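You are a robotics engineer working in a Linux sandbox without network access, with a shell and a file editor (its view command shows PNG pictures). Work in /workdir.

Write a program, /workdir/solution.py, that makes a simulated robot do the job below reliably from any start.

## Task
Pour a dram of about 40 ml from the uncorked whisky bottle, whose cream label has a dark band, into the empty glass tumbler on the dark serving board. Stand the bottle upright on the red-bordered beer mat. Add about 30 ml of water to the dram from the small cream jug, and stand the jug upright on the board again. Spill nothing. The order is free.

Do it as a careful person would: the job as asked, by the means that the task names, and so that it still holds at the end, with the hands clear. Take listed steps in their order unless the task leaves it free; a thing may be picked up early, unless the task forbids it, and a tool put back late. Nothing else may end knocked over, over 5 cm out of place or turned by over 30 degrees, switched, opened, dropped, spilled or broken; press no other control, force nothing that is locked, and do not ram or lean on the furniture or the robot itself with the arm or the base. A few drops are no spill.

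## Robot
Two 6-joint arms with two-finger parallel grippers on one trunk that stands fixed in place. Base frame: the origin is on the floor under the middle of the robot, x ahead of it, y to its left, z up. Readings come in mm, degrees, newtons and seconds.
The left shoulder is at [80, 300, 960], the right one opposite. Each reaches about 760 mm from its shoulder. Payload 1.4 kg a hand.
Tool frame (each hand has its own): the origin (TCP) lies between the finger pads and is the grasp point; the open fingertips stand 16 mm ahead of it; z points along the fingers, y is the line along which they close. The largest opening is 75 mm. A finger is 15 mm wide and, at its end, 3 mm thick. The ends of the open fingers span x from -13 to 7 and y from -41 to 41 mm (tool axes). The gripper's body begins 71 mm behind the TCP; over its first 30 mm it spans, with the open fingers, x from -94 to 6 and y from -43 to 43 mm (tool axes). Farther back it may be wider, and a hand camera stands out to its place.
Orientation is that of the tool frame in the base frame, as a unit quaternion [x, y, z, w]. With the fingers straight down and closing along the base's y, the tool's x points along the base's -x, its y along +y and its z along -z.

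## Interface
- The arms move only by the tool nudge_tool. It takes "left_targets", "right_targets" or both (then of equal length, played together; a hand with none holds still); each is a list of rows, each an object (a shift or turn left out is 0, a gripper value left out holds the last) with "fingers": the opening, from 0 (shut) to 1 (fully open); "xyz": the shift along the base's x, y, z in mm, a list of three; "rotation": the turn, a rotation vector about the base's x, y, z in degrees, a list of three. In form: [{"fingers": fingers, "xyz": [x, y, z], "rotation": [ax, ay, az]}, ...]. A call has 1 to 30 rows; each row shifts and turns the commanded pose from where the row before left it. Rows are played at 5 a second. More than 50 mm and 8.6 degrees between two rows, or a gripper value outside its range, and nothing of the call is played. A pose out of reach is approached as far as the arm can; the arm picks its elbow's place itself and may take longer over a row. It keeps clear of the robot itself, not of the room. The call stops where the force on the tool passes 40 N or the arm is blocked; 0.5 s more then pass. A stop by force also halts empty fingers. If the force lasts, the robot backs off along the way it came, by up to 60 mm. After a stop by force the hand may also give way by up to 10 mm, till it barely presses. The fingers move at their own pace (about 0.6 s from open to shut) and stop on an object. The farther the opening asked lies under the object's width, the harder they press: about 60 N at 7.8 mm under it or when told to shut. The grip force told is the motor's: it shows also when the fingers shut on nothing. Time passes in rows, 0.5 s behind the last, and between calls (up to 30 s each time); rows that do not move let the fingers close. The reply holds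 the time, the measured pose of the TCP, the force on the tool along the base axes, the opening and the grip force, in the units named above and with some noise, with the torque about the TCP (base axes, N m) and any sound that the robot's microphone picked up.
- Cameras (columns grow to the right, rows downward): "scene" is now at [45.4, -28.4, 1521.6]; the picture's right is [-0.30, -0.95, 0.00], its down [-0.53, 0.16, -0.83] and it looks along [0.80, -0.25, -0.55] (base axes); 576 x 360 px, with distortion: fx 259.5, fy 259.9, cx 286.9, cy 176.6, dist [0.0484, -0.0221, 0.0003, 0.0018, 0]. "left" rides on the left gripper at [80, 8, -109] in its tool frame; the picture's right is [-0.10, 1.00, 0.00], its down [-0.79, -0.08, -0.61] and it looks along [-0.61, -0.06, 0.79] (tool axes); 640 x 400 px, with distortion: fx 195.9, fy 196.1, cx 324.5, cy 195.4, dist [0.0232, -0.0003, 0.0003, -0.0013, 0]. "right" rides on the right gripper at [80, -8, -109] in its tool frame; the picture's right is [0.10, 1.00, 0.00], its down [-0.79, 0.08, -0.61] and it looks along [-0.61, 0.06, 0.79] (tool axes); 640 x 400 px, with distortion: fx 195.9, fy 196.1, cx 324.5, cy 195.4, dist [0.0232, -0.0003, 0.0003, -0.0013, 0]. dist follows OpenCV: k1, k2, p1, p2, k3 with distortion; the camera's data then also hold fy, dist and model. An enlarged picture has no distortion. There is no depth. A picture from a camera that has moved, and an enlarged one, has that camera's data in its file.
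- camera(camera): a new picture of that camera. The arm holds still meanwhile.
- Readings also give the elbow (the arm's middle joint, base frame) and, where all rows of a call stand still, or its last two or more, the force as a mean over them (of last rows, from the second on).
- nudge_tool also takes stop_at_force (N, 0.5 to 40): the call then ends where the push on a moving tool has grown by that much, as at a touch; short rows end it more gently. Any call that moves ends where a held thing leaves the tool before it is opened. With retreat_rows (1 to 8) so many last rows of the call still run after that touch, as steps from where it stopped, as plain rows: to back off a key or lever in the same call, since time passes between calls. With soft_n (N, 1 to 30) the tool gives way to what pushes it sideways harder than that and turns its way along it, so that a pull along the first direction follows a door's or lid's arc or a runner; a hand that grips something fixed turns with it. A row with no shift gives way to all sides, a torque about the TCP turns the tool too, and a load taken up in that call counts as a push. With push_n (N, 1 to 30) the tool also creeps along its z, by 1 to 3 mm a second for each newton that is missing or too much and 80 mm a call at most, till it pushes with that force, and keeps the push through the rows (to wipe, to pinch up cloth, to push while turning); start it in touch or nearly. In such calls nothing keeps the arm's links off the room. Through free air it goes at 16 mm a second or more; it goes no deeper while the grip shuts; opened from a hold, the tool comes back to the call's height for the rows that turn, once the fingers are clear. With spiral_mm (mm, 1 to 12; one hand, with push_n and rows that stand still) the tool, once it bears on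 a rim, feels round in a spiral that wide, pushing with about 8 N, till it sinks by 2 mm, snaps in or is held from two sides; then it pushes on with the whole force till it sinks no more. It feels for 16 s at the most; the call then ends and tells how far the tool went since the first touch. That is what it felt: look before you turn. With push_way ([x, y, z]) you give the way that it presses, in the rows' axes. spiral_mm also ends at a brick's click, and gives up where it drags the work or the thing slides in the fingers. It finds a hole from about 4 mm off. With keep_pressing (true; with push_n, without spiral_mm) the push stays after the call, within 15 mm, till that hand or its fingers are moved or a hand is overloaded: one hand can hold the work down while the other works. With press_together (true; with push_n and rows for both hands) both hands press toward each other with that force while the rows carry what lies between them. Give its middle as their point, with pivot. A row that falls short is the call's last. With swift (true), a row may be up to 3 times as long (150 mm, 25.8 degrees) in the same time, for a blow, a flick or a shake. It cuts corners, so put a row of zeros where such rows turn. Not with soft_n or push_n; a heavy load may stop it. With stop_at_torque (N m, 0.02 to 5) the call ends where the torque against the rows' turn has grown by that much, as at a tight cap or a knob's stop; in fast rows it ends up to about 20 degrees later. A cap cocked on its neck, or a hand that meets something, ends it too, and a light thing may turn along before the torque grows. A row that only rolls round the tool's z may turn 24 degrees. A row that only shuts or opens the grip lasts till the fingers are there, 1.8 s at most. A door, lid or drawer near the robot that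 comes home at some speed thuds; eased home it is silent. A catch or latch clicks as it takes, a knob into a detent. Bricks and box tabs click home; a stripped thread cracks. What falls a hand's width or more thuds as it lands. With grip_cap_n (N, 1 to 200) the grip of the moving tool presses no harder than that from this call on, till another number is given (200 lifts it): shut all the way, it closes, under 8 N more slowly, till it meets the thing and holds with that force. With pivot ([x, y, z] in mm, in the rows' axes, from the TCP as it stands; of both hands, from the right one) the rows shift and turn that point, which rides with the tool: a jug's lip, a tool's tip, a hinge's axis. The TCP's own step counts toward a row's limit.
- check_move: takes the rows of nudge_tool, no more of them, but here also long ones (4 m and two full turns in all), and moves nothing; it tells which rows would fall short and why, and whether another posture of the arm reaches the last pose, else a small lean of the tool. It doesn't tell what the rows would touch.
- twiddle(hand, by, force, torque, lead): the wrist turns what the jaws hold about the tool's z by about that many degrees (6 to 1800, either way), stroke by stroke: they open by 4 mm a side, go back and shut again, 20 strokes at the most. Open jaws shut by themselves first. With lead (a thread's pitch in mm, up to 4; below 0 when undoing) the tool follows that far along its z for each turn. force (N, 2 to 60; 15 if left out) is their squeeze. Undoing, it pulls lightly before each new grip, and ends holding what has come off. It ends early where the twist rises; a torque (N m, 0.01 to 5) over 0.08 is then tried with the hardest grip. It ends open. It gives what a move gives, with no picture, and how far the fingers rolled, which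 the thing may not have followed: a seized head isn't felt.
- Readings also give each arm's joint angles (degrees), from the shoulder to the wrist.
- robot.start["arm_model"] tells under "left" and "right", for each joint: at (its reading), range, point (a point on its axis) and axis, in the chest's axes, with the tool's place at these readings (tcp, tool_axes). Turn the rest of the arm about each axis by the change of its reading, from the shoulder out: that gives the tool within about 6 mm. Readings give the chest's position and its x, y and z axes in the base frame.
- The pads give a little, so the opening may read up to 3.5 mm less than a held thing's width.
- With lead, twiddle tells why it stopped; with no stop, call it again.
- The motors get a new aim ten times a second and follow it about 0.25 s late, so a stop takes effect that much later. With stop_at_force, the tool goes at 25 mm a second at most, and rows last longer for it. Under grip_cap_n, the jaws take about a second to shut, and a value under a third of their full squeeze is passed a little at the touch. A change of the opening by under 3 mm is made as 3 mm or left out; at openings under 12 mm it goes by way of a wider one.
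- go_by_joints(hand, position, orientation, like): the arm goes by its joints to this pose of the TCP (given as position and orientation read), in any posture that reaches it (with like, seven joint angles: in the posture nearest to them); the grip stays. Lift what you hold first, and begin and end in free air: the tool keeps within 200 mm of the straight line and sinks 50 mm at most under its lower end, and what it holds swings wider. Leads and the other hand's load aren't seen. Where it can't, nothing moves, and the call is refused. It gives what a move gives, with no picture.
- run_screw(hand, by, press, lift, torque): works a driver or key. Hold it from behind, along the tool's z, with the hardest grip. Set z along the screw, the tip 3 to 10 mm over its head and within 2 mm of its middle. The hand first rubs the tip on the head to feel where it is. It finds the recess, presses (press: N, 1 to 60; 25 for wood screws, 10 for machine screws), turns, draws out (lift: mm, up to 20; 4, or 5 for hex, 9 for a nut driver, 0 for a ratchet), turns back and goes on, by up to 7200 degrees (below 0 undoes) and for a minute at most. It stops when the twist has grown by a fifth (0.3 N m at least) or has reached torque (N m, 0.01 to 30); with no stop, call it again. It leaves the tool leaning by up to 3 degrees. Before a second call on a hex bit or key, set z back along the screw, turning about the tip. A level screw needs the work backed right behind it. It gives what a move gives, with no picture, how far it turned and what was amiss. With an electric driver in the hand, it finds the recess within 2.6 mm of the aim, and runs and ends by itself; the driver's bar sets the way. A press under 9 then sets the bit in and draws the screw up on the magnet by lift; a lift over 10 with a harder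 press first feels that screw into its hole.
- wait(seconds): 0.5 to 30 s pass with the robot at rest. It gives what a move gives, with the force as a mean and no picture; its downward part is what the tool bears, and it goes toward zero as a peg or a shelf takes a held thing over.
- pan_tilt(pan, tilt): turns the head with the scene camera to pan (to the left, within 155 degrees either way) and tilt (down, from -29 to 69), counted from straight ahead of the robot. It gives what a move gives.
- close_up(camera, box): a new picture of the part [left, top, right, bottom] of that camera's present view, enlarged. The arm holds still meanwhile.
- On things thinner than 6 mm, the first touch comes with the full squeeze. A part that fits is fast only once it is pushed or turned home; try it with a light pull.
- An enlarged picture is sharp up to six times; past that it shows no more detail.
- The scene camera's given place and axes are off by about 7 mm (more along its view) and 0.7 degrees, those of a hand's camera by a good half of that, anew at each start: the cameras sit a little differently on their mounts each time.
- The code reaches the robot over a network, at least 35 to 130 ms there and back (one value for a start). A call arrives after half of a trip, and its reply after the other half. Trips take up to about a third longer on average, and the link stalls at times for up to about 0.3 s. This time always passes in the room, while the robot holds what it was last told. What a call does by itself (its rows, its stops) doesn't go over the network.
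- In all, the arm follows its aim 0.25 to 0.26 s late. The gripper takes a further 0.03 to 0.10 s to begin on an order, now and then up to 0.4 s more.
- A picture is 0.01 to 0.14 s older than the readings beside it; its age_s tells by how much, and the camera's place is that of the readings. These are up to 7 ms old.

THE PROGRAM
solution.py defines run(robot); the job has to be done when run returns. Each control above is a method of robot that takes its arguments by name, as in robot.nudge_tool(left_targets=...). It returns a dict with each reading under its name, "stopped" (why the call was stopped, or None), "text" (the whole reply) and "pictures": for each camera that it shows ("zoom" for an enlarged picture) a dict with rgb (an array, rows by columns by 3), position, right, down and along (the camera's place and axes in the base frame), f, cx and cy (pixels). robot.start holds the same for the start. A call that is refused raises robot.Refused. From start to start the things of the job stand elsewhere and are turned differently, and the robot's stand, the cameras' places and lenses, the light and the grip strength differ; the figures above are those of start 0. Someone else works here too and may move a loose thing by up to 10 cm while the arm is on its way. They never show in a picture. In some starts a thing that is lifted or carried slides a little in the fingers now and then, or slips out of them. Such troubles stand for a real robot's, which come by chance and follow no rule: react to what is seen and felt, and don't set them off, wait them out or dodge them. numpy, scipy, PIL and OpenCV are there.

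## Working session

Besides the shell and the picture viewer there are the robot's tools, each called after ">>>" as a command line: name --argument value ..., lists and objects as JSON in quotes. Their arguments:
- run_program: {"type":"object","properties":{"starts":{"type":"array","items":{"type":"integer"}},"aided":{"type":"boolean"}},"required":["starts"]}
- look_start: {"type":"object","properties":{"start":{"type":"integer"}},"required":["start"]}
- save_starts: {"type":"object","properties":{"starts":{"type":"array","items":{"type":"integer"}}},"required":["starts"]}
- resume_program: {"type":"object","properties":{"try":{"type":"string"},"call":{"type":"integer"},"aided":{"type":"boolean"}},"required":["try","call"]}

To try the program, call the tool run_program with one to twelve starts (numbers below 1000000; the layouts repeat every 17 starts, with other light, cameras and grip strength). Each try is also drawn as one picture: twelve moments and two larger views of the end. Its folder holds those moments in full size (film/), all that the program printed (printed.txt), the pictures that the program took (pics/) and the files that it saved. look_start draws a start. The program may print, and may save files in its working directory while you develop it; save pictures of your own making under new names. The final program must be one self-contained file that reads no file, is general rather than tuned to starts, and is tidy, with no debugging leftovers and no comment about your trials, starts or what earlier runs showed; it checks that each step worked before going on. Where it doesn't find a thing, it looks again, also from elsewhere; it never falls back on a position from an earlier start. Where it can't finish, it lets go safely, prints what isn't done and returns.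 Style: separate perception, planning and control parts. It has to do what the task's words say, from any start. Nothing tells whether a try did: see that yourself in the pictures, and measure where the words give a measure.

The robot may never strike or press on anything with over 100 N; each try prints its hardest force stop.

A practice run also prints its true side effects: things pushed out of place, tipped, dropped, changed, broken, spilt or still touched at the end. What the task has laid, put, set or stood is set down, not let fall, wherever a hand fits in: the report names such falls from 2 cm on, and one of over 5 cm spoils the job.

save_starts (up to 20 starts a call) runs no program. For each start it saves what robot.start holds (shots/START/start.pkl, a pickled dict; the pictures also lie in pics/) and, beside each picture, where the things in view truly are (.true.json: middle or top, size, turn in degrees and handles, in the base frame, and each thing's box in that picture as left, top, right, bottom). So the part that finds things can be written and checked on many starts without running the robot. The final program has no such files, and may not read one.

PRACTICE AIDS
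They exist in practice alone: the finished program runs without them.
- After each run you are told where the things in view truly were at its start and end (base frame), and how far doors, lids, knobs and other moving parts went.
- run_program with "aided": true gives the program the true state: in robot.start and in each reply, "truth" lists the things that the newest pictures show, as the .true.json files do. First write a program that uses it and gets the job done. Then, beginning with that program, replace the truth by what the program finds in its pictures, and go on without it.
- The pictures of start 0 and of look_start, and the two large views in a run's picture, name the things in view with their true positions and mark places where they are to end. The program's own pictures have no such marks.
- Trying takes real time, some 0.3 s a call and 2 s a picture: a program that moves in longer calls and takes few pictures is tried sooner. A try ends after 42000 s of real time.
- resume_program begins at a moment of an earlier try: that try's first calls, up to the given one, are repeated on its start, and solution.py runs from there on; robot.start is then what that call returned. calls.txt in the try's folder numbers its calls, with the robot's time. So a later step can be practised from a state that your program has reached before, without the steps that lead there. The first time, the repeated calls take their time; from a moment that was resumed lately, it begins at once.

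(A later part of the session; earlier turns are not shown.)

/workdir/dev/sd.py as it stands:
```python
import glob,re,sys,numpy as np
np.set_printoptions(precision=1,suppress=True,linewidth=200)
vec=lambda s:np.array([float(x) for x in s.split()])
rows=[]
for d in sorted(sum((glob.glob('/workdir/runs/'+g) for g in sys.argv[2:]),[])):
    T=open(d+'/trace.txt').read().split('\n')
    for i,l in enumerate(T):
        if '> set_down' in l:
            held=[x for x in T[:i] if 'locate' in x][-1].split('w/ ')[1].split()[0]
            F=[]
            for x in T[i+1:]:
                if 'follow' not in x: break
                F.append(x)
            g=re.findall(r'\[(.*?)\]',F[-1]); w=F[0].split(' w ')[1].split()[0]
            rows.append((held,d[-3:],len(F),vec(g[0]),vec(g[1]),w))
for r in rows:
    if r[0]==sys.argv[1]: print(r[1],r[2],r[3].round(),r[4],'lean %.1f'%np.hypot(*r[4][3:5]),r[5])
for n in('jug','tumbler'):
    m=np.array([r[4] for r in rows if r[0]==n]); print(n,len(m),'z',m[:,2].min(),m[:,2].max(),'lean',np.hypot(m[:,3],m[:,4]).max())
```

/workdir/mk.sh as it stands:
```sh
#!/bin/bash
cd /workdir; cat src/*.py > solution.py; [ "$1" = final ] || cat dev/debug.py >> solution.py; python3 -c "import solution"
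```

>>> run_program --starts '[1030,1021,612,615,618,619,620,624,625,626,627,628]'

```text
start 1030: the program ran to its end; ended at 363 s after 318 calls; force stops 0; side effects: none; picture: runs/031_start1030/film.png
truly, at the start (base frame, mm): 
truly, at the end (base frame, mm): whisky bottle middle [764.0, 101.0, 1042.0], turned 126.0 degrees; medium tumbler middle [615.0, -113.0, 975.0], turned -30.0 degrees; beer mat middle [761.0, 103.0, 904.0], turned 14.0 degrees; water jug middle [573.0, -274.0, 974.0], turned -142.0 degrees; serving board top [627.0, -266.0, 931.0], turned -96.0 degrees; glass jar middle [563.0, -386.0, 1006.0], turned -96.0 degrees; serving board middle [627.0, -266.0, 917.0], turned -96.0 degrees; cork stopper middle [635.0, 252.0, 919.0], turned -96.0 degrees; dasher top middle [684.0, -209.0, 1034.0], turned -96.0 degrees; dasher bottle middle [684.0, -209.0, 978.0], turned -96.0 degrees
truly, parts that move: top bar drawer slides from 0 (shut) to 415 (open) mm: 0 at the start, 0 to 0 on the way, 0 at the end
The tumbler holds 39 ml after pouring from the bottle.
The tumbler holds 65 ml after pouring from the jug.
The dram is poured and watered; the bottle and the jug are put away.

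start 1021: the program ran to its end; ended at 397 s after 375 calls; force stops 0; side effects: none; picture: runs/031_start1021/film.png
truly, at the start (base frame, mm): 
truly, at the end (base frame, mm): whisky bottle middle [702.0, 111.0, 1042.0], turned 143.0 degrees; medium tumbler middle [596.0, -145.0, 975.0], turned -126.0 degrees; beer mat middle [709.0, 111.0, 904.0], turned 144.0 degrees; water jug middle [537.0, -251.0, 974.0], turned -145.0 degrees; serving board top [615.0, -278.0, 931.0], turned -97.0 degrees; glass jar middle [550.0, -398.0, 1006.0], turned -97.0 degrees; serving board middle [615.0, -278.0, 917.0], turned -97.0 degrees; cork stopper middle [627.0, 239.0, 919.0], turned -97.0 degrees; dasher top middle [672.0, -221.0, 1034.0], turned -97.0 degrees; dasher bottle middle [672.0, -221.0, 978.0], turned -97.0 degrees
truly, parts that move: top bar drawer slides from 0 (shut) to 415 (open) mm: 0 at the start, 0 to 0 on the way, 0 at the end
The tumbler holds 40 ml after pouring from the bottle.
The tumbler holds 71 ml after pouring from the jug.
The dram is poured and watered; the bottle and the jug are put away.

start 612: the program ran to its end; ended at 612 s after 441 calls; force stops 0; side effects: none; picture: runs/031_start612/film.png
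truly, at the start (base frame, mm): 
truly, at the end (base frame, mm): whisky bottle middle [689.0, 163.0, 1042.0], turned -18.0 degrees; medium tumbler middle [563.0, -149.0, 975.0], turned -11.0 degrees; beer mat middle [685.0, 162.0, 904.0], turned -155.0 degrees; water jug middle [545.0, -274.0, 974.0], turned 158.0 degrees; glass jar middle [536.0, -387.0, 1006.0], turned -95.0 degrees; cork stopper middle [589.0, 253.0, 919.0], turned -95.0 degrees; serving board middle [596.0, -264.0, 917.0], turned -95.0 degrees; dasher top middle [652.0, -205.0, 1034.0], turned -95.0 degrees; dasher bottle middle [652.0, -205.0, 978.0], turned -95.0 degrees
truly, parts that move: top bar drawer slides from 0 (shut) to 415 (open) mm: 0 at the start, 0 to 0 on the way, 0 at the end
The tumbler holds 43 ml after pouring from the bottle.
The tumbler holds 75 ml after pouring from the jug.
The dram is poured and watered; the bottle and the jug are put away.

start 615: the program ran to its end; ended at 465 s after 404 calls; force stops 0; side effects: none; picture: runs/031_start615/film.png
truly, at the start (base frame, mm): 
truly, at the end (base frame, mm): whisky bottle middle [710.0, 140.0, 1042.0], turned 158.0 degrees; medium tumbler middle [651.0, -165.0, 975.0], turned -174.0 degrees; beer mat middle [703.0, 138.0, 904.0], turned -177.0 degrees; water jug middle [533.0, -303.0, 974.0], turned -138.0 degrees; serving board top [588.0, -301.0, 931.0], turned -97.0 degrees; glass jar middle [523.0, -421.0, 1006.0], turned -97.0 degrees; serving board middle [588.0, -301.0, 917.0], turned -97.0 degrees; cork stopper middle [600.0, 217.0, 919.0], turned -97.0 degrees; dasher top middle [645.0, -244.0, 1034.0], turned -97.0 degrees; dasher bottle middle [645.0, -244.0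, 978.0], turned -97.0 degrees
truly, parts that move: top bar drawer slides from 0 (shut) to 415 (open) mm: 0 at the start, 0 to 0 on the way, 0 at the end
The tumbler holds 43 ml after pouring from the bottle.
The tumbler holds 73 ml after pouring from the jug.
The dram is poured and watered; the bottle and the jug are put away.

start 618: the program ran to its end; ended at 629 s after 488 calls; force stops 0; side effects: none; picture: runs/031_start618/film.png
truly, at the start (base frame, mm): 
truly, at the end (base frame, mm): whisky bottle middle [709.0, 221.0, 1042.0], turned -46.0 degrees; medium tumbler middle [689.0, 29.0, 975.0], turned -141.0 degrees; beer mat middle [707.0, 222.0, 904.0], turned -136.0 degrees; water jug middle [570.0, -142.0, 974.0], turned 127.0 degrees; serving board top [643.0, -122.0, 931.0], turned -86.0 degrees; cork stopper middle [559.0, 389.0, 919.0], turned -86.0 degrees; glass jar middle [602.0, -252.0, 1006.0], turned -86.0 degrees
truly, parts that move: top bar drawer slides from 0 (shut) to 415 (open) mm: 0 at the start, 0 to 0 on the way, 0 at the end
The tumbler holds 41 ml after pouring from the bottle.
The tumbler holds 71 ml after pouring from the jug.
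The dram is poured and watered; the bottle and the jug are put away.

start 619: the program ran to its end; ended at 381 s after 314 calls; force stops 0; side effects: none; picture: runs/031_start619/film.png
truly, at the start (base frame, mm): 
truly, at the end (base frame, mm): 
The tumbler holds 40 ml after pouring from the bottle.
The tumbler holds 71 ml after pouring from the jug.
The dram is poured and watered; the bottle and the jug are put away.

start 620: the program ran to its end; ended at 478 s after 404 calls; force stops 0; side effects: none; picture: runs/031_start620/film.png
truly, at the start (base frame, mm): 
truly, at the end (base frame, mm): whisky bottle middle [624.0, 235.0, 1042.0], turned -71.0 degrees; medium tumbler middle [556.0, -50.0, 975.0], turned 6.0 degrees; beer mat middle [626.0, 235.0, 904.0], turned 154.0 degrees; water jug middle [525.0, -221.0, 974.0], turned -166.0 degrees; serving board top [608.0, -185.0, 931.0], turned -86.0 degrees; cork stopper middle [523.0, 326.0, 919.0], turned -86.0 degrees; glass jar middle [567.0, -314.0, 1006.0], turned -86.0 degrees; serving board middle [608.0, -185.0, 917.0], turned -86.0 degrees; dasher top middle [654.0, -118.0, 1034.0], turned -86.0 degrees; dasher bottle middle [654.0, -118.0, 978.0], turned -86.0 degrees
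truly, parts that move: top bar drawer slides from 0 (shut) to 415 (open) mm: 0 at the start, 0 to 0 on the way, 0 at the end; second bar drawer slides from 0 (shut) to 415 (open) mm: 0 at the start, 0 to 0 on the way, 0 at the end
The tumbler holds 40 ml after pouring from the bottle.
The tumbler holds 70 ml after pouring from the jug.
The dram is poured and watered; the bottle and the jug are put away.

start 624: the program ran to its end; ended at 654 s after 536 calls; force stops 0; side effects: none; picture: runs/031_start624/film.png
truly, at the start (base frame, mm): whisky bottle middle [532.0, 109.0, 1040.0], turned -105.0 degrees; medium tumbler middle [679.0, -30.0, 975.0], turned -2.0 degrees; beer mat middle [641.0, 142.0, 904.0], turned 105.0 degrees; water jug middle [563.0, -63.0, 974.0], turned -72.0 degrees; serving board top [610.0, -177.0, 931.0], turned -86.0 degrees; glass jar middle [569.0, -307.0, 1006.0], turned -86.0 degrees; serving board middle [610.0, -177.0, 917.0], turned -86.0 degrees; top bar drawer middle [661.0, 488.0, 752.0], slid to 0.0 (shut 0.0, open 415.0); pint glass middle [716.0, 117.0, 713.0], turned -86.0 degrees; dasher bottle middle [655.0, -111.0, 978.0], turned -86.0 degrees; second bar drawer middle [661.0, 488.0, 615.0], slid to 0.0 (shut 0.0, open 415.0); dasher top middle [655.0, -111.0, 1034.0], turned -86.0 degrees
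truly, at the end (base frame, mm): whisky bottle middle [642.0, 144.0, 1042.0], turned -90.0 degrees; medium tumbler middle [680.0, -32.0, 975.0], turned 4.0 degrees; beer mat middle [641.0, 142.0, 904.0], turned 105.0 degrees; water jug middle [568.0, -187.0, 974.0], turned -149.0 degrees; serving board top [610.0, -177.0, 931.0], turned -86.0 degrees; cork stopper middle [523.0, 333.0, 919.0], turned -86.0 degrees; glass jar middle [569.0, -307.0, 1006.0], turned -86.0 degrees; serving board middle [610.0, -177.0, 917.0], turned -86.0 degrees; dasher top middle [655.0, -111.0, 1034.0], turned -86.0 degrees
truly, parts that move: top bar drawer slides from 0 (shut) to 415 (open) mm: 0 at the start, 0 to 0 on the way, 0 at the end; second bar drawer slides from 0 (shut) to 415 (open) mm: 0 at the start, 0 to 0 on the way, 0 at the end
The tumbler holds 42 ml after pouring from the bottle.
The tumbler holds 73 ml after pouring from the jug.
The dram is poured and watered; the bottle and the jug are put away.

start 625: the program ran to its end; ended at 422 s after 350 calls; force stops 0; side effects: none; picture: runs/031_start625/film.png
truly, at the start (base frame, mm): 
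truly, at the end (base frame, mm): whisky bottle middle [640.0, 212.0, 1042.0], turned -76.0 degrees; medium tumbler middle [573.0, 15.0, 975.0], turned 98.0 degrees; beer mat middle [640.0, 211.0, 904.0], turned 156.0 degrees; water jug middle [529.0, -86.0, 974.0], turned -164.0 degrees; serving board top [616.0, -106.0, 931.0], turned -85.0 degrees; cork stopper middle [522.0, 403.0, 919.0], turned -85.0 degrees; glass jar middle [577.0, -236.0, 1006.0], turned -85.0 degrees; serving board middle [616.0, -106.0, 917.0], turned -85.0 degrees
The tumbler holds 44 ml after pouring from the bottle.
The tumbler holds 67 ml after pouring from the jug.
The dram is poured and watered; the bottle and the jug are put away.

start 626: the program ran to its end; ended at 650 s after 502 calls; force stops 0; side effects: none; picture: runs/031_start626/film.png
truly, at the start (base frame, mm): 
truly, at the end (base frame, mm): whisky bottle middle [717.0, 297.0, 1042.0], turned 62.0 degrees; medium tumbler middle [689.0, -20.0, 975.0], turned 78.0 degrees; beer mat middle [715.0, 293.0, 904.0], turned 49.0 degrees; water jug middle [616.0, -204.0, 974.0], turned -153.0 degrees; serving board top [686.0, -161.0, 931.0], turned -85.0 degrees; cork stopper middle [593.0, 349.0, 919.0], turned -85.0 degrees; glass jar middle [646.0, -291.0, 1006.0], turned -85.0 degrees
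truly, parts that move: top bar drawer slides from 0 (shut) to 415 (open) mm: 0 at the start, 0 to 0 on the way, 0 at the end
The tumbler holds 41 ml after pouring from the bottle.
The tumbler holds 70 ml after pouring from the jug.
The dram is poured and watered; the bottle and the jug are put away.

start 627: the program ran to its end; ended at 405 s after 351 calls; force stops 0; side effects: none; picture: runs/031_start627/film.png
truly, at the start (base frame, mm): 
truly, at the end (base frame, mm): whisky bottle middle [626.0, 143.0, 1042.0], turned 67.0 degrees; medium tumbler middle [556.0, -112.0, 975.0], turned 55.0 degrees; beer mat middle [631.0, 142.0, 904.0], turned 135.0 degrees; water jug middle [532.0, -251.0, 974.0], turned -152.0 degrees; serving board top [601.0, -264.0, 931.0], turned -94.0 degrees; glass jar middle [542.0, -387.0, 1006.0], turned -94.0 degrees; cork stopper middle [591.0, 254.0, 919.0], turned -94.0 degrees; serving board middle [601.0, -264.0, 917.0], turned -94.0 degrees; dasher top middle [656.0, -205.0, 1034.0], turned -94.0 degrees; dasher bottle middle [656.0, -205.0, 978.0], turned -94.0 degrees
truly, parts that move: top bar drawer slides from 0 (shut) to 415 (open) mm: 0 at the start, 0 to 0 on the way, 0 at the end
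The tumbler holds 41 ml after pouring from the bottle.
The tumbler holds 69 ml after pouring from the jug.
The dram is poured and watered; the bottle and the jug are put away.

start 628: the program ran to its end; ended at 581 s after 444 calls; force stops 0; side effects: none; picture: runs/031_start628/film.png
truly, at the start (base frame, mm): 
truly, at the end (base frame, mm): whisky bottle middle [601.0, 261.0, 1042.0], turned 77.0 degrees; medium tumbler middle [570.0, -17.0, 975.0], turned -9.0 degrees; beer mat middle [604.0, 261.0, 904.0], turned -57.0 degrees; water jug middle [588.0, -149.0, 974.0], turned 165.0 degrees; serving board top [629.0, -154.0, 931.0], turned -87.0 degrees; cork stopper middle [554.0, 358.0, 919.0], turned -87.0 degrees; glass jar middle [585.0, -283.0, 1006.0], turned -87.0 degrees; serving board middle [629.0, -154.0, 917.0], turned -87.0 degrees
truly, parts that move: top bar drawer slides from 0 (shut) to 415 (open) mm: 0 at the start, 0 to 0 on the way, 0 at the end
The tumbler holds 41 ml after pouring from the bottle.
The tumbler holds 67 ml after pouring from the jug.
The dram is poured and watered; the bottle and the jug are put away.
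```

```bash
cd /workdir; ls; ls runs 2>/dev/null | tail -15; cat dev/tp.sh; wc -l src/*.py
```

```text
dev
m1.png
mk.sh
pics
runs
shots
solution.py
src
start0
029_start1030
029_start1031
030_start1021
031_start1021
031_start1030
031_start612
031_start615
031_start618
031_start619
031_start620
031_start624
031_start625
031_start626
031_start627
031_start628
for d in /workdir/runs/$1; do echo -n "${d: -4} "; grep -E " (tilt|calm) " $d/trace.txt | awk '{ if ($3=="tilt") {if ($4>t) {t=$4; a=$6}} else { if ($4>0 && (t>45||t==0)) printf "%.1f/%.1f[%.1f] ", t,a,$4; t=0;a=0 } } END {print ""}' | sed 's#0.0/0.0##g'; done
  138 src/a0_head.py
   67 src/a1_arm.py
  152 src/b_shapes.py
  234 src/c2_world.py
  241 src/c_view.py
   68 src/d2_gauge.py
  197 src/d_eyes.py
  441 src/e_plan.py
  224 src/f_control.py
  220 src/g_job.py
 1982 total
```

```bash
cd /workdir; bash dev/tp.sh '031_*'; echo; for d in runs/031_*; do echo $d; cat $d/printed.txt | head -20; done
```

```text
1021 98.3/98.6[31.5] 98.8/99.0[40.2] 68.0/68.1[38.8] [38.8] 49.2/49.3[39.3] 57.5/57.1[45.2] 63.9/63.7[71.0] 
1030 95.2/95.6[10.7] 97.0/97.5[28.2] 98.2/98.3[38.8] 68.0/68.0[38.1] [38.1] 49.4/49.2[38.1] 57.4/57.0[42.4] 64.4/64.0[65.2] 
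t612 95.3/95.4[14.9] 96.9/96.8[32.0] 97.5/97.3[42.8] 68.0/68.1[43.8] [43.8] 49.4/49.3[42.4] 58.3/58.1[65.0] 59.8/59.6[74.6] 
t615 95.3/95.7[23.3] 96.2/96.2[36.9] 96.2/96.1[43.1] 68.0/67.8[42.4] [42.4] 49.4/49.3[42.4] 57.8/57.8[58.8] 60.9/60.9[73.2] 
t618 94.6/94.9[13.5] 96.2/96.5[29.6] 96.8/97.1[40.9] 68.0/68.0[41.6] [41.6] 49.6/49.4[43.3] 57.5/57.4[63.1] 59.0/59.0[71.0] 
t619 95.3/95.4[11.6] 97.2/97.2[29.9] 98.2/98.1[40.5] 68.0/68.2[40.2] [40.2] 49.4/49.7[40.2] 56.8/57.2[60.2] 58.8/59.0[71.0] 
t620 95.3/95.6[10.7] 97.4/97.7[30.3] 98.3/98.3[39.5] 68.0/67.8[39.5] [39.5] 49.4/49.2[40.5] 57.5/57.0[59.0] 59.7/59.6[70.3] 
t624 95.2/95.8[21.2] 96.3/96.5[35.5] 96.5/96.6[41.9] 68.0/67.8[41.6] [41.6] 49.4/49.3[41.6] 57.8/57.8[60.2] 60.2/60.0[73.2] 
t625 95.1/95.2[17.7] 96.4/96.5[36.7] 96.4/96.5[43.8] 68.0/68.2[40.2] [40.2] 49.4/49.2[41.4] 56.7/56.8[67.4] 
t626 94.4/94.7[12.8] 96.1/96.2[29.6] 96.6/96.5[36.7] 96.8/96.8[40.9] 68.0/68.3[40.9] [40.9] 49.4/49.2[40.9] 57.8/57.5[50.2] 63.2/63.0[69.5] 
t627 95.0/95.1[14.4] 96.5/96.7[33.1] 96.8/96.8[41.2] 68.0/68.0[40.2] [40.2] 49.4/49.6[40.2] 57.8/57.7[45.9] 64.4/64.5[68.8] 
t628 95.1/95.2[13.7] 96.7/96.7[30.3] 97.4/97.4[41.2] 68.0/68.2[39.5] [39.5] 49.6/49.7[38.8] 57.5/57.6[40.2] 64.2/64.1[67.4] 

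runs/031_start1021
The tumbler holds 40 ml after pouring from the bottle.
The tumbler holds 71 ml after pouring from the jug.
The dram is poured and watered; the bottle and the jug are put away.
runs/031_start1030
The tumbler holds 39 ml after pouring from the bottle.
The tumbler holds 65 ml after pouring from the jug.
The dram is poured and watered; the bottle and the jug are put away.
runs/031_start612
The tumbler holds 43 ml after pouring from the bottle.
The tumbler holds 75 ml after pouring from the jug.
The dram is poured and watered; the bottle and the jug are put away.
runs/031_start615
The tumbler holds 43 ml after pouring from the bottle.
The tumbler holds 73 ml after pouring from the jug.
The dram is poured and watered; the bottle and the jug are put away.
runs/031_start618
The tumbler holds 41 ml after pouring from the bottle.
The tumbler holds 71 ml after pouring from the jug.
The dram is poured and watered; the bottle and the jug are put away.
runs/031_start619
The tumbler holds 40 ml after pouring from the bottle.
The tumbler holds 71 ml after pouring from the jug.
The dram is poured and watered; the bottle and the jug are put away.
runs/031_start620
The tumbler holds 40 ml after pouring from the bottle.
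The tumbler holds 70 ml after pouring from the jug.
The dram is poured and watered; the bottle and the jug are put away.
runs/031_start624
The tumbler holds 42 ml after pouring from the bottle.
The tumbler holds 73 ml after pouring from the jug.
The dram is poured and watered; the bottle and the jug are put away.
runs/031_start625
The tumbler holds 44 ml after pouring from the bottle.
The tumbler holds 67 ml after pouring from the jug.
The dram is poured and watered; the bottle and the jug are put away.
runs/031_start626
The tumbler holds 41 ml after pouring from the bottle.
The tumbler holds 70 ml after pouring from the jug.
The dram is poured and watered; the bottle and the jug are put away.
runs/031_start627
The tumbler holds 41 ml after pouring from the bottle.
The tumbler holds 69 ml after pouring from the jug.
The dram is poured and watered; the bottle and the jug are put away.
runs/031_start628
The tumbler holds 41 ml after pouring from the bottle.
The tumbler holds 67 ml after pouring from the jug.
The dram is poured and watered; the bottle and the jug are put away.
```

```bash
cd /workdir; cat src/d2_gauge.py src/f_control.py src/g_job.py
```

```text
# ======================================================================================
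# Perception: how much is in the tumbler
# ======================================================================================

class Gauge:
    """Reads the level through the tumbler's wall, with a hand's camera that holds still.

    The surface meets the wall in a ring: a light edge on the near side, a glint on the far one.
    """

    STEP = 0.25
    HEIGHTS = np.arange(10, 54, STEP)
    RADII = np.interp(HEIGHTS, *np.transpose(TUMBLER_INSIDE)[::-1])
    HALF_RING = 0.6     # from the ring's lower edge to the level
    FAINT = (0.7, 1.0)  # the least score of a ring (out of 1.5), at first and at last
    LEAST_ML = 7.0      # that shows as a ring

    def __init__(self, eyes, side):
        self.eyes, self.side, self.world = eyes, side, eyes.world
        tumbler = self.world.pose_of("tumbler")
        self.frame = corners_of("tumbler", shifted(tumbler, 8 * UP), 22)
        view = eyes.look(side, self.frame)
        view.screens = partial(view.screens, "tumbler")
        near = bearing(view.eye - place_of(tumbler))
        fits = [fit([view], "gauge", shifted(tumbler, by * compass(near)), (2, 2, 1.5, 0, 0, 0))
                for by in range(-10, 16, 5)]
        self.tumbler = max(fits, key=lambda f: f.score).pose
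        self.outline = outline_in(view, "tumbler", self.tumbler)
        self.clearness = view.match(self.outline, self.tumbler, 1.0).mean()
        axis = place_of(self.tumbler) + self.HEIGHTS[:, None, None] * UP
        self.walls = [view.project(axis + np.multiply.outer(self.RADII, compass(around)))
                      for around in (near + np.arange(-55, 56), near + np.arange(125, 236))]
        radius, floor = TUMBLER_INSIDE[0]
        self.volumes = (self.HEIGHTS + self.HALF_RING - floor) * np.pi * self.RADII * radius / 1000

    def _edges(self, view):
        """How clearly the near and the far wall get lighter upwards, at each height."""
        shade = np.log(view.rgb[..., 1].astype(np.float32) + 14)
        walls = [cv2.GaussianBlur(sample(shade, wall), (0, 0), 3.5, sigmaY=1.4)
                 for wall in self.walls]
        return np.tanh(np.gradient(walls, self.STEP, axis=1) / 0.1).mean(2)

    def _ring(self, faint):
        """The volume under the best ring in a new picture; no ring gives 0 ml."""
        view = self.eyes.look(self.side, self.frame)
        if view.match(self.outline, self.tumbler, 1.0).mean() < 0.45 * self.clearness:
            raise Trouble("the tumbler is not seen where it stood")
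        near, far = self._edges(view)
        scores = near + np.clip(near, 0, maximum_filter1d(np.abs(far), 11) / 2)
        scores[self.volumes < max(self.LEAST_ML, self.world.volume - self.LEAST_ML)] = 0
        return self.volumes[scores.argmax()] if scores.max() > faint else 0.0

    def read(self):
        """Wait till the level stands, and give the volume.

        A mere film of liquid never stops glinting, so a ring has to be ever clearer to count.
        """
        volumes = []
        for faint in np.linspace(*self.FAINT, 12):
            self.world.read(self.eyes.robot.wait(seconds=0.6))
            volumes = volumes[-2:] + [self._ring(faint)]
            lost = min(volumes) == 0 and self.world.volume > 2 * self.LEAST_ML
            if len(volumes) == 3 and np.ptp(volumes) < 1 and not lost:
                self.world.volume = np.mean(volumes)
                return self.world.volume
        raise Trouble("the level in the tumbler cannot be read")


# ======================================================================================
# Control
# ======================================================================================

class Arm:
    """Moves one hand to true poses, making up for the soft joints' sag and friction."""

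    def __init__(self, robot, world, side):
        self.robot, self.world, self.side = robot, world, side
        self.hand = world.hands[side]
        self.command = self.hand.chain.hand(self.hand.joints)
        self.bias = np.zeros(6)         # what the joints were last seen to miss their aim by
        self.empty_bias = self.bias
        self.moving = np.zeros(6)       # the way each joint last went
        self.aim = self.hand.joints
        self.reached_in = False         # whether something may stand between the fingers

    def _play(self, rows):
        hand = self.hand
        for first in range(0, len(rows), 30):
            reply = self.robot.nudge_tool(**{self.side + "_targets": rows[first:first + 30]})
            self.world.read(reply)
            if reply["stopped"]:
                self.command = hand.chain.hand(hand.joints)
                self._check_hold()
                raise Trouble(f"the {self.side} hand was {reply['stopped'].split(';')[0]}")
            if any("out of reach" in reading for reading in reply):
                sag = hand.weight * hand.sag(hand.joints)
                self.command = hand.chain.hand(hand.joints - sag - self.bias)
                raise Trouble(f"the {self.side} hand's way was out of reach")
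            self._check_hold()

    def _check_hold(self):
        name = self.hand.held
        if name and self.hand.opening < VESSELS[name].width[0]:
            self._unload()
            raise Trouble(f"the {name} slipped out of the fingers")

    def _unload(self):
        self.hand.held, self.hand.weight = None, 0.0
        self.moving, self.bias = np.zeros(6), self.empty_bias

    def follow(self, poses, weight=None, rest=2, touching=False, gently=False):
        """Go through the poses, one a row, while the load that is borne changes to weight.

        A gentle move goes on from the last aim, and makes up only slowly for missing that.
        """
        self._check_hold()
        hand = self.hand
        joints, reached = hand.joints_for(poses), self.aim if gently else hand.joints
        weight = hand.weight if weight is None else weight
        weights = np.linspace(hand.weight, weight, len(poses) + 1)[1:]
        sags = weights[:, None] * hand.sag(joints)
        rows = []
        for aim, load, sag in zip(joints - hand.flex * sags, weights, sags):
            moves = np.abs(aim - reached) > 0.07
            self.moving = np.where(moves, np.sign(aim - reached), self.moving)
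            reached = np.where(moves, aim, reached)
            lead = FRICTION * (1 + 0.07 * load * np.array([0, 1, 1, 1, 0, 0])) * self.moving
            for step in line(self.command, hand.chain.hand(aim + lead - sag - self.bias), 45, 8):
                change = gap(self.command, step).tolist()
                rows.append({"xyz": change[:3], "rotation": change[3:]})
                self.command = step
        hand.weight, self.aim = weight, reached
        self._play(rows + [{}] * rest)
        gain = 0.12 if gently else 0.8 if rest and not touching else 0.0
        self.bias = np.clip(self.bias + gain * (hand.joints - reached), -3, 3)

    def go(self, *corners, pace=1.0, **how):
        pace *= 0.55 if self.hand.held else 1.0
        route = [self.hand.pose, *corners]
        self.follow(np.vstack([line(a, b, 35 * pace, 7 * pace, eased=True)
                               for a, b in zip(route, route[1:])]), **how)

    def settle(self, goal, within=1.5):
        """Correct the pose, asking less with each try, as sticking joints go to and fro."""
        for allowed in within + 0.7 * np.arange(10):
            miss = gap(self.hand.pose, goal)
            if length(miss[:3]) < allowed and length(miss[3:]) < 0.4 * allowed:
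                return
            if self.reached_in and not self.hand.held and length(miss[:3]) > 12:
                raise Trouble(f"something is in the {self.side} hand's way")
            self.go(goal, pace=0.4)
        raise Trouble(f"the {self.side} hand does not get to its aim")

    def travel(self, goal, within=4.0, check=None):
        """Go to the goal by a free way; stop for the check a hand's breadth before it."""
        if length(gap(self.hand.pose, goal)) < within:
            return
        route = plan_route(self.world, self.side, goal)
        if check:
            leg, halt = next((k, p) for k, ends in enumerate(zip([self.hand.pose, *route], route))
                             for p in line(*ends, 10, 90) if length(gap(p, goal)[:3]) < 90)
            self.go(*route[:leg], halt)
            check()
            route = route[leg:]
        self.go(*route)
        self.settle(goal, within)

    def rise_from_start(self):
        """Come up from in front of the counter's edge."""
        park = park_pose(self.hand)
        self.go(hand_pose((285, place_of(park)[1], 960), 0, 90), park)

    def grip(self, vessel, grip):
        """Shut the fingers on a vessel that stands between them, and lift it."""
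        hand = self.hand
        self._play([{"fingers": 0.8}, {"fingers": 0.0}, {}])
        if not vessel.width[0] <= hand.opening <= vessel.width[1]:
            raise Trouble(f"the fingers did not shut on the {vessel.name}'s body")
        del self.world.things[vessel.name]
        hand.held, hand.grip, hand.first_grip, self.empty_bias = vessel.name, grip, grip, self.bias
        lifted = self._lift(vessel.weight)
        sag = hand.sag(hand.joints)
        more = np.clip(sag @ (self.bias - self.empty_bias) / (sag @ sag), -0.6, 0.6)
        hand.weight, self.bias = hand.weight + more / 0.8, self.bias - more * sag
        self.settle(lifted, 4)

    def _lift(self, weight):
        """Take up the load's weight and raise it; gives the pose that was aimed at."""
        start = self.hand.pose
        self.follow(line(start, shifted(start, 5 * UP), 1, 1), weight=weight, rest=0)
        self.go(shifted(start, LIFT * UP), pace=0.5)
        return shifted(start, LIFT * UP)

    def hover(self, stand):
        self.travel(shifted(stand, LIFT * UP) @ inverse(self.hand.grip))

    def _lower(self, stand):
        """Lower the load till the surface has taken its weight over."""
        hand = self.hand
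        goal = stand @ inverse(hand.grip)
        near = shifted(goal, 15 * UP)
        self.go(near, pace=0.35)
        self.settle(near)
        self.follow(line(near, goal, 1.5, 1), rest=0)
        self.bias = (self.bias + self.empty_bias) / 2
        self.follow(line(goal, shifted(goal, -1.5 * UP), 0.2, 1), weight=0.0, touching=True)
        rest = hand.pose @ hand.grip
        if not -20 < gap(rest, stand)[2] < 15 or lean_of(rest) > 6:
            raise Trouble(f"the {hand.held} does not come to stand")

    def set_down(self, stand):
        """Stand the load and let go; if it does not come to stand, take it up again."""
        weight, bias = self.hand.weight, self.bias
        try:
            self._lower(stand)
        except Trouble:
            if self.hand.held:
                self.bias = bias
                self._lift(weight)
            raise
        self.world.things[self.hand.held] = stand
        self.release()

    def release(self):
        """Open the fingers and draw them back."""
        self._unload()
        self.follow(self.hand.pose[None], rest=0)
        self._play([{"fingers": 1.0}, {}])
        self.go(backed_off(self.hand.pose, STAND_OFF), pace=0.35)
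        self.reached_in = False


class Dispenser:
    """Pours in brisk tips, as a trickle would scatter, and reads the gauge after each.

    A tip goes only so much farther than the last as can let out what is still lacking.
    """

    NEAR_ENOUGH = 3.0
    LEFT_OVER = 0.15    # of what a tip gave, so much more comes with the next
    TIP_BACK = 6.0

    def __init__(self, arm, eyes, gauge, pour):
        self.arm, self.eyes, self.gauge, self.pour = arm, eyes, gauge, pour
        self.tilt = self.steepest = pour.tilts[0]
        self.aimed_at, self.goal = 0.0, arm.hand.pose

    def _hold(self, tilt):
        return self.pour.hold(self.arm.world.pose_of("tumbler"), tilt, self.arm.hand.grip)

    def _glide(self, poses, rest=0):
        self.goal = poses[-1]
        self.arm.follow(poses, rest=rest, gently=True)

    def _tilt_to(self, tilt, rows, rest=0, rise=0.0):
        tilts = np.linspace(self.tilt, tilt, rows + 1)[1:]
        self.tilt = tilt
        self._glide(shifted(self._hold(tilts), rise * UP), rest)

    def _aim(self):
        """Look at the vessel and bring its lip to its place, without tilting it any farther."""
        hand = self.arm.hand
        supposed = lean_of(hand.pose @ hand.grip)
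        self.eyes.track(hand.side)
        if hand.has_slid():
            raise Trouble(f"the {hand.held} has slid in the fingers")
        lag = np.clip(supposed - lean_of(hand.pose @ hand.grip), 0, self.tilt - self.pour.tilts[0])
        self.tilt, self.steepest = self.tilt - lag, self.steepest - lag
        self._glide(line(self.goal, self._hold(self.tilt), 2, 1, eased=True))
        self.aimed_at = self.tilt

    def fill_to(self, target):
        """Pour till the tumbler holds the target; the vessel ends tilted back in any case."""
        vessel = self.pour.vessel
        volume = before = at_first = self.gauge.read()
        try:
            while volume < target - self.NEAR_ENOUGH:
                if self.steepest >= vessel.tilts[-1]:
                    raise Trouble(f"no more comes out of the {vessel.name}")
                if volume < at_first + 2 and self.tilt > self.aimed_at + 5:
                    self._aim()
                more = target - volume - self.LEFT_OVER * (volume - before)
                outflow = np.interp(self.steepest, vessel.tilts, vessel.outflow) + more
                self.steepest = np.interp(outflow, vessel.outflow, vessel.tilts)
                self._tilt_to(self.steepest, 8, rest=4)
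                self._tilt_to(max(self.tilt - self.TIP_BACK, vessel.tilts[0]), 3, rise=2)
                before, volume = volume, self.gauge.read()
        finally:
            if self.arm.hand.held:
                self._tilt_to(vessel.tilts[0], 12, rise=8)


# ======================================================================================
# The job
# ======================================================================================

class Job:
    MOST_ROUNDS = 24
    MOST_SETBACKS = 6       # in a row

    def __init__(self, robot):
        self.world = World(robot.start)
        self.eyes = Eyes(robot, self.world)
        self.arms = {side: Arm(robot, self.world, side) for side in self.world.hands}
        self.troubles = (Trouble, robot.Refused)
        self.poured = set()
        self.water_mark = None      # the volume at which there is enough water
        self.homes = {}             # where things first stood, turned as when they were last taken
        self.shift = None           # how the tumbler was last moved

    def work(self):
        """Look, do the first thing that is left, and so on till nothing is."""
        setbacks = 0
        for _ in range(self.MOST_ROUNDS):
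            try:
                self.look_round()
                left = self.left_to_do()
                if not left:
                    print("The dram is poured and watered; the bottle and the jug are put away.")
                    return
                next(iter(left.values()))()
                setbacks = 0
            except self.troubles as trouble:
                print(f"Setback: {trouble}.")
                setbacks += 1
                if setbacks == self.MOST_SETBACKS:
                    break
        self.give_up()

    def give_up(self):
        for step in (self.stand_anywhere, self.clear_hands):
            try:
                step()
            except self.troubles as trouble:
                print(f"The hands are not clear, as {trouble}.")
        print("Not done: " + ("; ".join(self.left_to_do()) or "the last check") + ".")

    def left_to_do(self):
        steps = {}
        if WHISKY not in self.poured:
            steps["pour the whisky"] = partial(self.serve, WHISKY)
        if not self.stands_on("bottle", "mat", MAT_SIZE, 32):
            steps["stand the bottle on the beer mat"] = partial(self.put_away, WHISKY)
        if WATER not in self.poured:
            steps["add the water"] = partial(self.serve, WATER)
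        if not self.stands_on("jug", "board", BOARD_SIZE, 28):
            steps["stand the jug on the board"] = partial(self.put_away, WATER)
        if not self.tumbler_is_home():
            steps["put the tumbler back"] = partial(self.put_away, GLASS)
        return steps

    def stands_on(self, name, base, size, margin):
        things = self.world.things
        if name not in things or base not in things:
            return False
        place = place_of(inverse(things[base]) @ things[name])
        return bool(np.all(np.abs(place[:2]) < np.divide(size[:2], 2) - margin))

    def tumbler_is_home(self):
        at = self.world.things.get("tumbler")
        return at is not None and length(gap(at, self.homes.get("tumbler", at))[:3]) < LEEWAY + 3

    def busy_arm(self):
        return next((arm for arm in self.arms.values() if arm.hand.held), None)

    def clear_hands(self):
        for arm in sorted(self.arms.values(), key=lambda a: place_of(a.hand.pose)[0]):
            if place_of(arm.hand.pose)[2] < BOARD_Z and not arm.reached_in:
                arm.rise_from_start()
            if arm.reached_in and not arm.hand.held:
                arm.release()
            arm.travel(park_pose(arm.hand), within=25)

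    def look_round(self):
        self.clear_hands()
        if "board" not in self.world.things:
            self.eyes.aim_head(0, 42)
        self.eyes.survey()
        for side in self.arms:
            self.eyes.locate(side)

    def find(self, name):
        """A thing's pose; what the head has not seen is sought with the hands' cameras."""
        for arm in self.arms.values():
            if not self.world.knows(name) and not arm.hand.held:
                for lookout in (lookout_pose, park_pose):
                    arm.travel(lookout(arm.hand), within=25)
                    self.eyes.locate(arm.side)
                    self.eyes.seek_missing(self.eyes.panorama(arm.side))
        return self.world.pose_of(name)

    def serve(self, vessel):
        """Pour from a vessel and put it away, or make one move that prepares for that."""
        world, arm = self.world, self.busy_arm()
        self.find("tumbler")
        self.find(vessel.name)
        if not arm:
            take = (vessel is WHISKY and plan_view(world)) or plan_serving(world, vessel)
            arm = self.pick_up(take)
            if take.vessel is GLASS:
                self.shift = take
            if take.move_to is not None:
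                self.stand(arm, stands_near(world, take.move_to))
                return
        hand = arm.hand
        if hand.held == vessel.name and not hand.has_slid():
            pour, watch = plan_pour(world, hand)
            if watch is not None:
                self.pour(arm, pour, watch)
        self.put_away(VESSELS[hand.held])

    def pick_up(self, take):
        arm, world, name = self.arms[take.side], self.world, take.vessel.name
        world.things[name] = take.at

        def sight(*cameras):
            self.eyes.locate(take.side)
            self.eyes.confirm(name, take.side, *cameras)
            return world.things[name] @ inverse(take.grip)

        before = backed_off(take.at @ inverse(take.grip), STAND_OFF)
        arm.travel(before, check=partial(sight, "scene"))
        sight("scene")
        for distance in (45, 0):
            goal = backed_off(sight(), distance)
            arm.reached_in = distance == 0
            arm.go(goal, pace=0.3)
            arm.settle(goal)
        at = world.things[name]
        self.homes[name] = pose(place_of(self.homes.get(name, at)), axes_of(at))
        arm.grip(take.vessel, inverse(arm.hand.pose) @ at)
        self.eyes.track(take.side)
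        return arm

    def pour(self, arm, pour, watch):
        world, vessel, watcher = self.world, pour.vessel, self.arms[OTHER[arm.side]]

        def sight():
            self.eyes.locate(watcher.side)
            self.eyes.confirm("tumbler", watcher.side, "scene")

        try:
            watcher.travel(watch, check=sight)
            sight()
            start = pour.hold(world.pose_of("tumbler"), pour.tilts[0])
            arm.travel(shifted(start, 8 * UP), check=sight)
            sight()
            gauge = Gauge(self.eyes, watcher.side)
            Dispenser(arm, self.eyes, gauge, pour).fill_to(self.mark_for(vessel, gauge))
        except Trouble:
            if arm.hand.held:
                world.poor_views.append(place_of(watch @ watcher.hand.mount))
            raise
        self.poured.add(vessel)
        print(f"The tumbler holds {world.volume:.0f} ml after pouring from the {vessel.name}.")
        watcher.travel(park_pose(watcher.hand), within=25)
        self.eyes.locate(watcher.side)

    def mark_for(self, vessel, gauge):
        """The volume that the tumbler is to be filled to."""
        if vessel is WATER and self.water_mark is None:
            dram = gauge.read()
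            if dram < DRAM_ML / 2:
                raise Trouble("the dram is not seen in the tumbler")
            self.water_mark = dram + WATER_ML
        return DRAM_ML if vessel is WHISKY else self.water_mark

    def stands_for(self, vessel):
        if vessel is WHISKY:
            if not self.world.knows("mat"):
                self.look_round()
            self.find("mat")
            return mat_stands(self.world)
        home = self.homes.get(vessel.name)
        return (board_stands if vessel is WATER else stands_near)(self.world, home)

    def put_away(self, vessel):
        world, arm = self.world, self.busy_arm()
        if not arm:
            self.find(vessel.name)
            arm = self.pick_up(plan_return(world, vessel, self.stands_for(vessel)))
        vessel = VESSELS[arm.hand.held]
        shift = self.shift if vessel is WATER and not self.tumbler_is_home() else None
        self.stand(arm, self.stands_for(vessel), room_for(world, shift))

    def stand(self, arm, stands, kept_free=None):
        """Stand the load in one of these poses; failing that, where it can be taken anew."""
        try:
            stand = plan_stand(self.world, arm.hand, stands, kept_free)
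        except Trouble:
            self.stand_anywhere()
            raise
        arm.hover(stand)
        self.eyes.track(arm.side)
        if arm.hand.held == "bottle":
            mat = self.world.pose_of("mat")
            self.eyes.confirm("mat", "scene")
            stand = shifted(stand, gap(mat, self.world.pose_of("mat"))[:3])
        arm.set_down(stand)

    def stand_anywhere(self):
        arm = self.busy_arm()
        if arm:
            home = self.homes[arm.hand.held]
            stands = np.vstack([stands_at(place_of(home), yaw_of(home)), board_stands(self.world)])
            stand = plan_stand(self.world, arm.hand, stands)
            arm.hover(stand)
            arm.set_down(stand)


def run(robot):
    Job(robot).work()
```

```bash
cd /workdir; cp -r src dev/old/src031; ./mk.sh final && python3 dev/names.py | head -1; wc -l solution.py; tail -5 solution.py; grep -nE "truth|open\(|pickle|debug|trace" solution.py; cd dev; python3 sd.py bottle '031_*' 2>&1 | tail -14
```

```text
unused defs [] long []
1982 solution.py
            arm.set_down(stand)


def run(robot):
    Job(robot).work()
021 4 [ 723.  118. 1048.] [ 1.6 -1.3  5.  -0.2 -1.  -0.1] lean 1.0 5.68
030 4 [ 768.  104. 1040.] [ 1.5 -2.5  5.5 -0.6 -1.3 -0.1] lean 1.4 5.68
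612 4 [ 686.  166. 1042.] [ 0.5 -0.6  4.8 -0.3 -0.7 -0. ] lean 0.8 6.07
615 3 [ 720.  143. 1036.] [ 1.3 -0.6  9.3 -0.4 -1.5  0.1] lean 1.6 6.16
618 5 [ 712.  227. 1048.] [-0.1  0.2  4.  -0.1 -0.6  0. ] lean 0.6 5.68
619 4 [ 628.  142. 1049.] [-1.   1.2 -0.6  0.1  0.8 -0.2] lean 0.8 5.85
620 4 [ 631.  230. 1044.] [ 0.2 -0.3  2.4  0.  -0.4 -0.1] lean 0.4 5.65
624 5 [ 646.  144. 1039.] [-0.4  1.3  0.8  0.  -0.1  0.1] lean 0.1 6.04
625 4 [ 628.  218. 1041.] [ 0.8 -1.4  4.9  0.2 -0.5  0. ] lean 0.5 5.81
626 3 [ 725.  286. 1039.] [ 1.6  0.5  4.8  0.2 -0.5  0. ] lean 0.5 5.71
627 4 [ 631.  147. 1047.] [0.3 0.9 1.1 0.  0.1 0.1] lean 0.1 6.09
628 3 [ 597.  262. 1042.] [-0.5 -1.6  3.2  0.1 -0.3 -0.4] lean 0.3 5.82
jug 30 z -0.3 5.2 lean 1.2806248474865698
tumbler 8 z 1.3 5.7 lean 1.3
```

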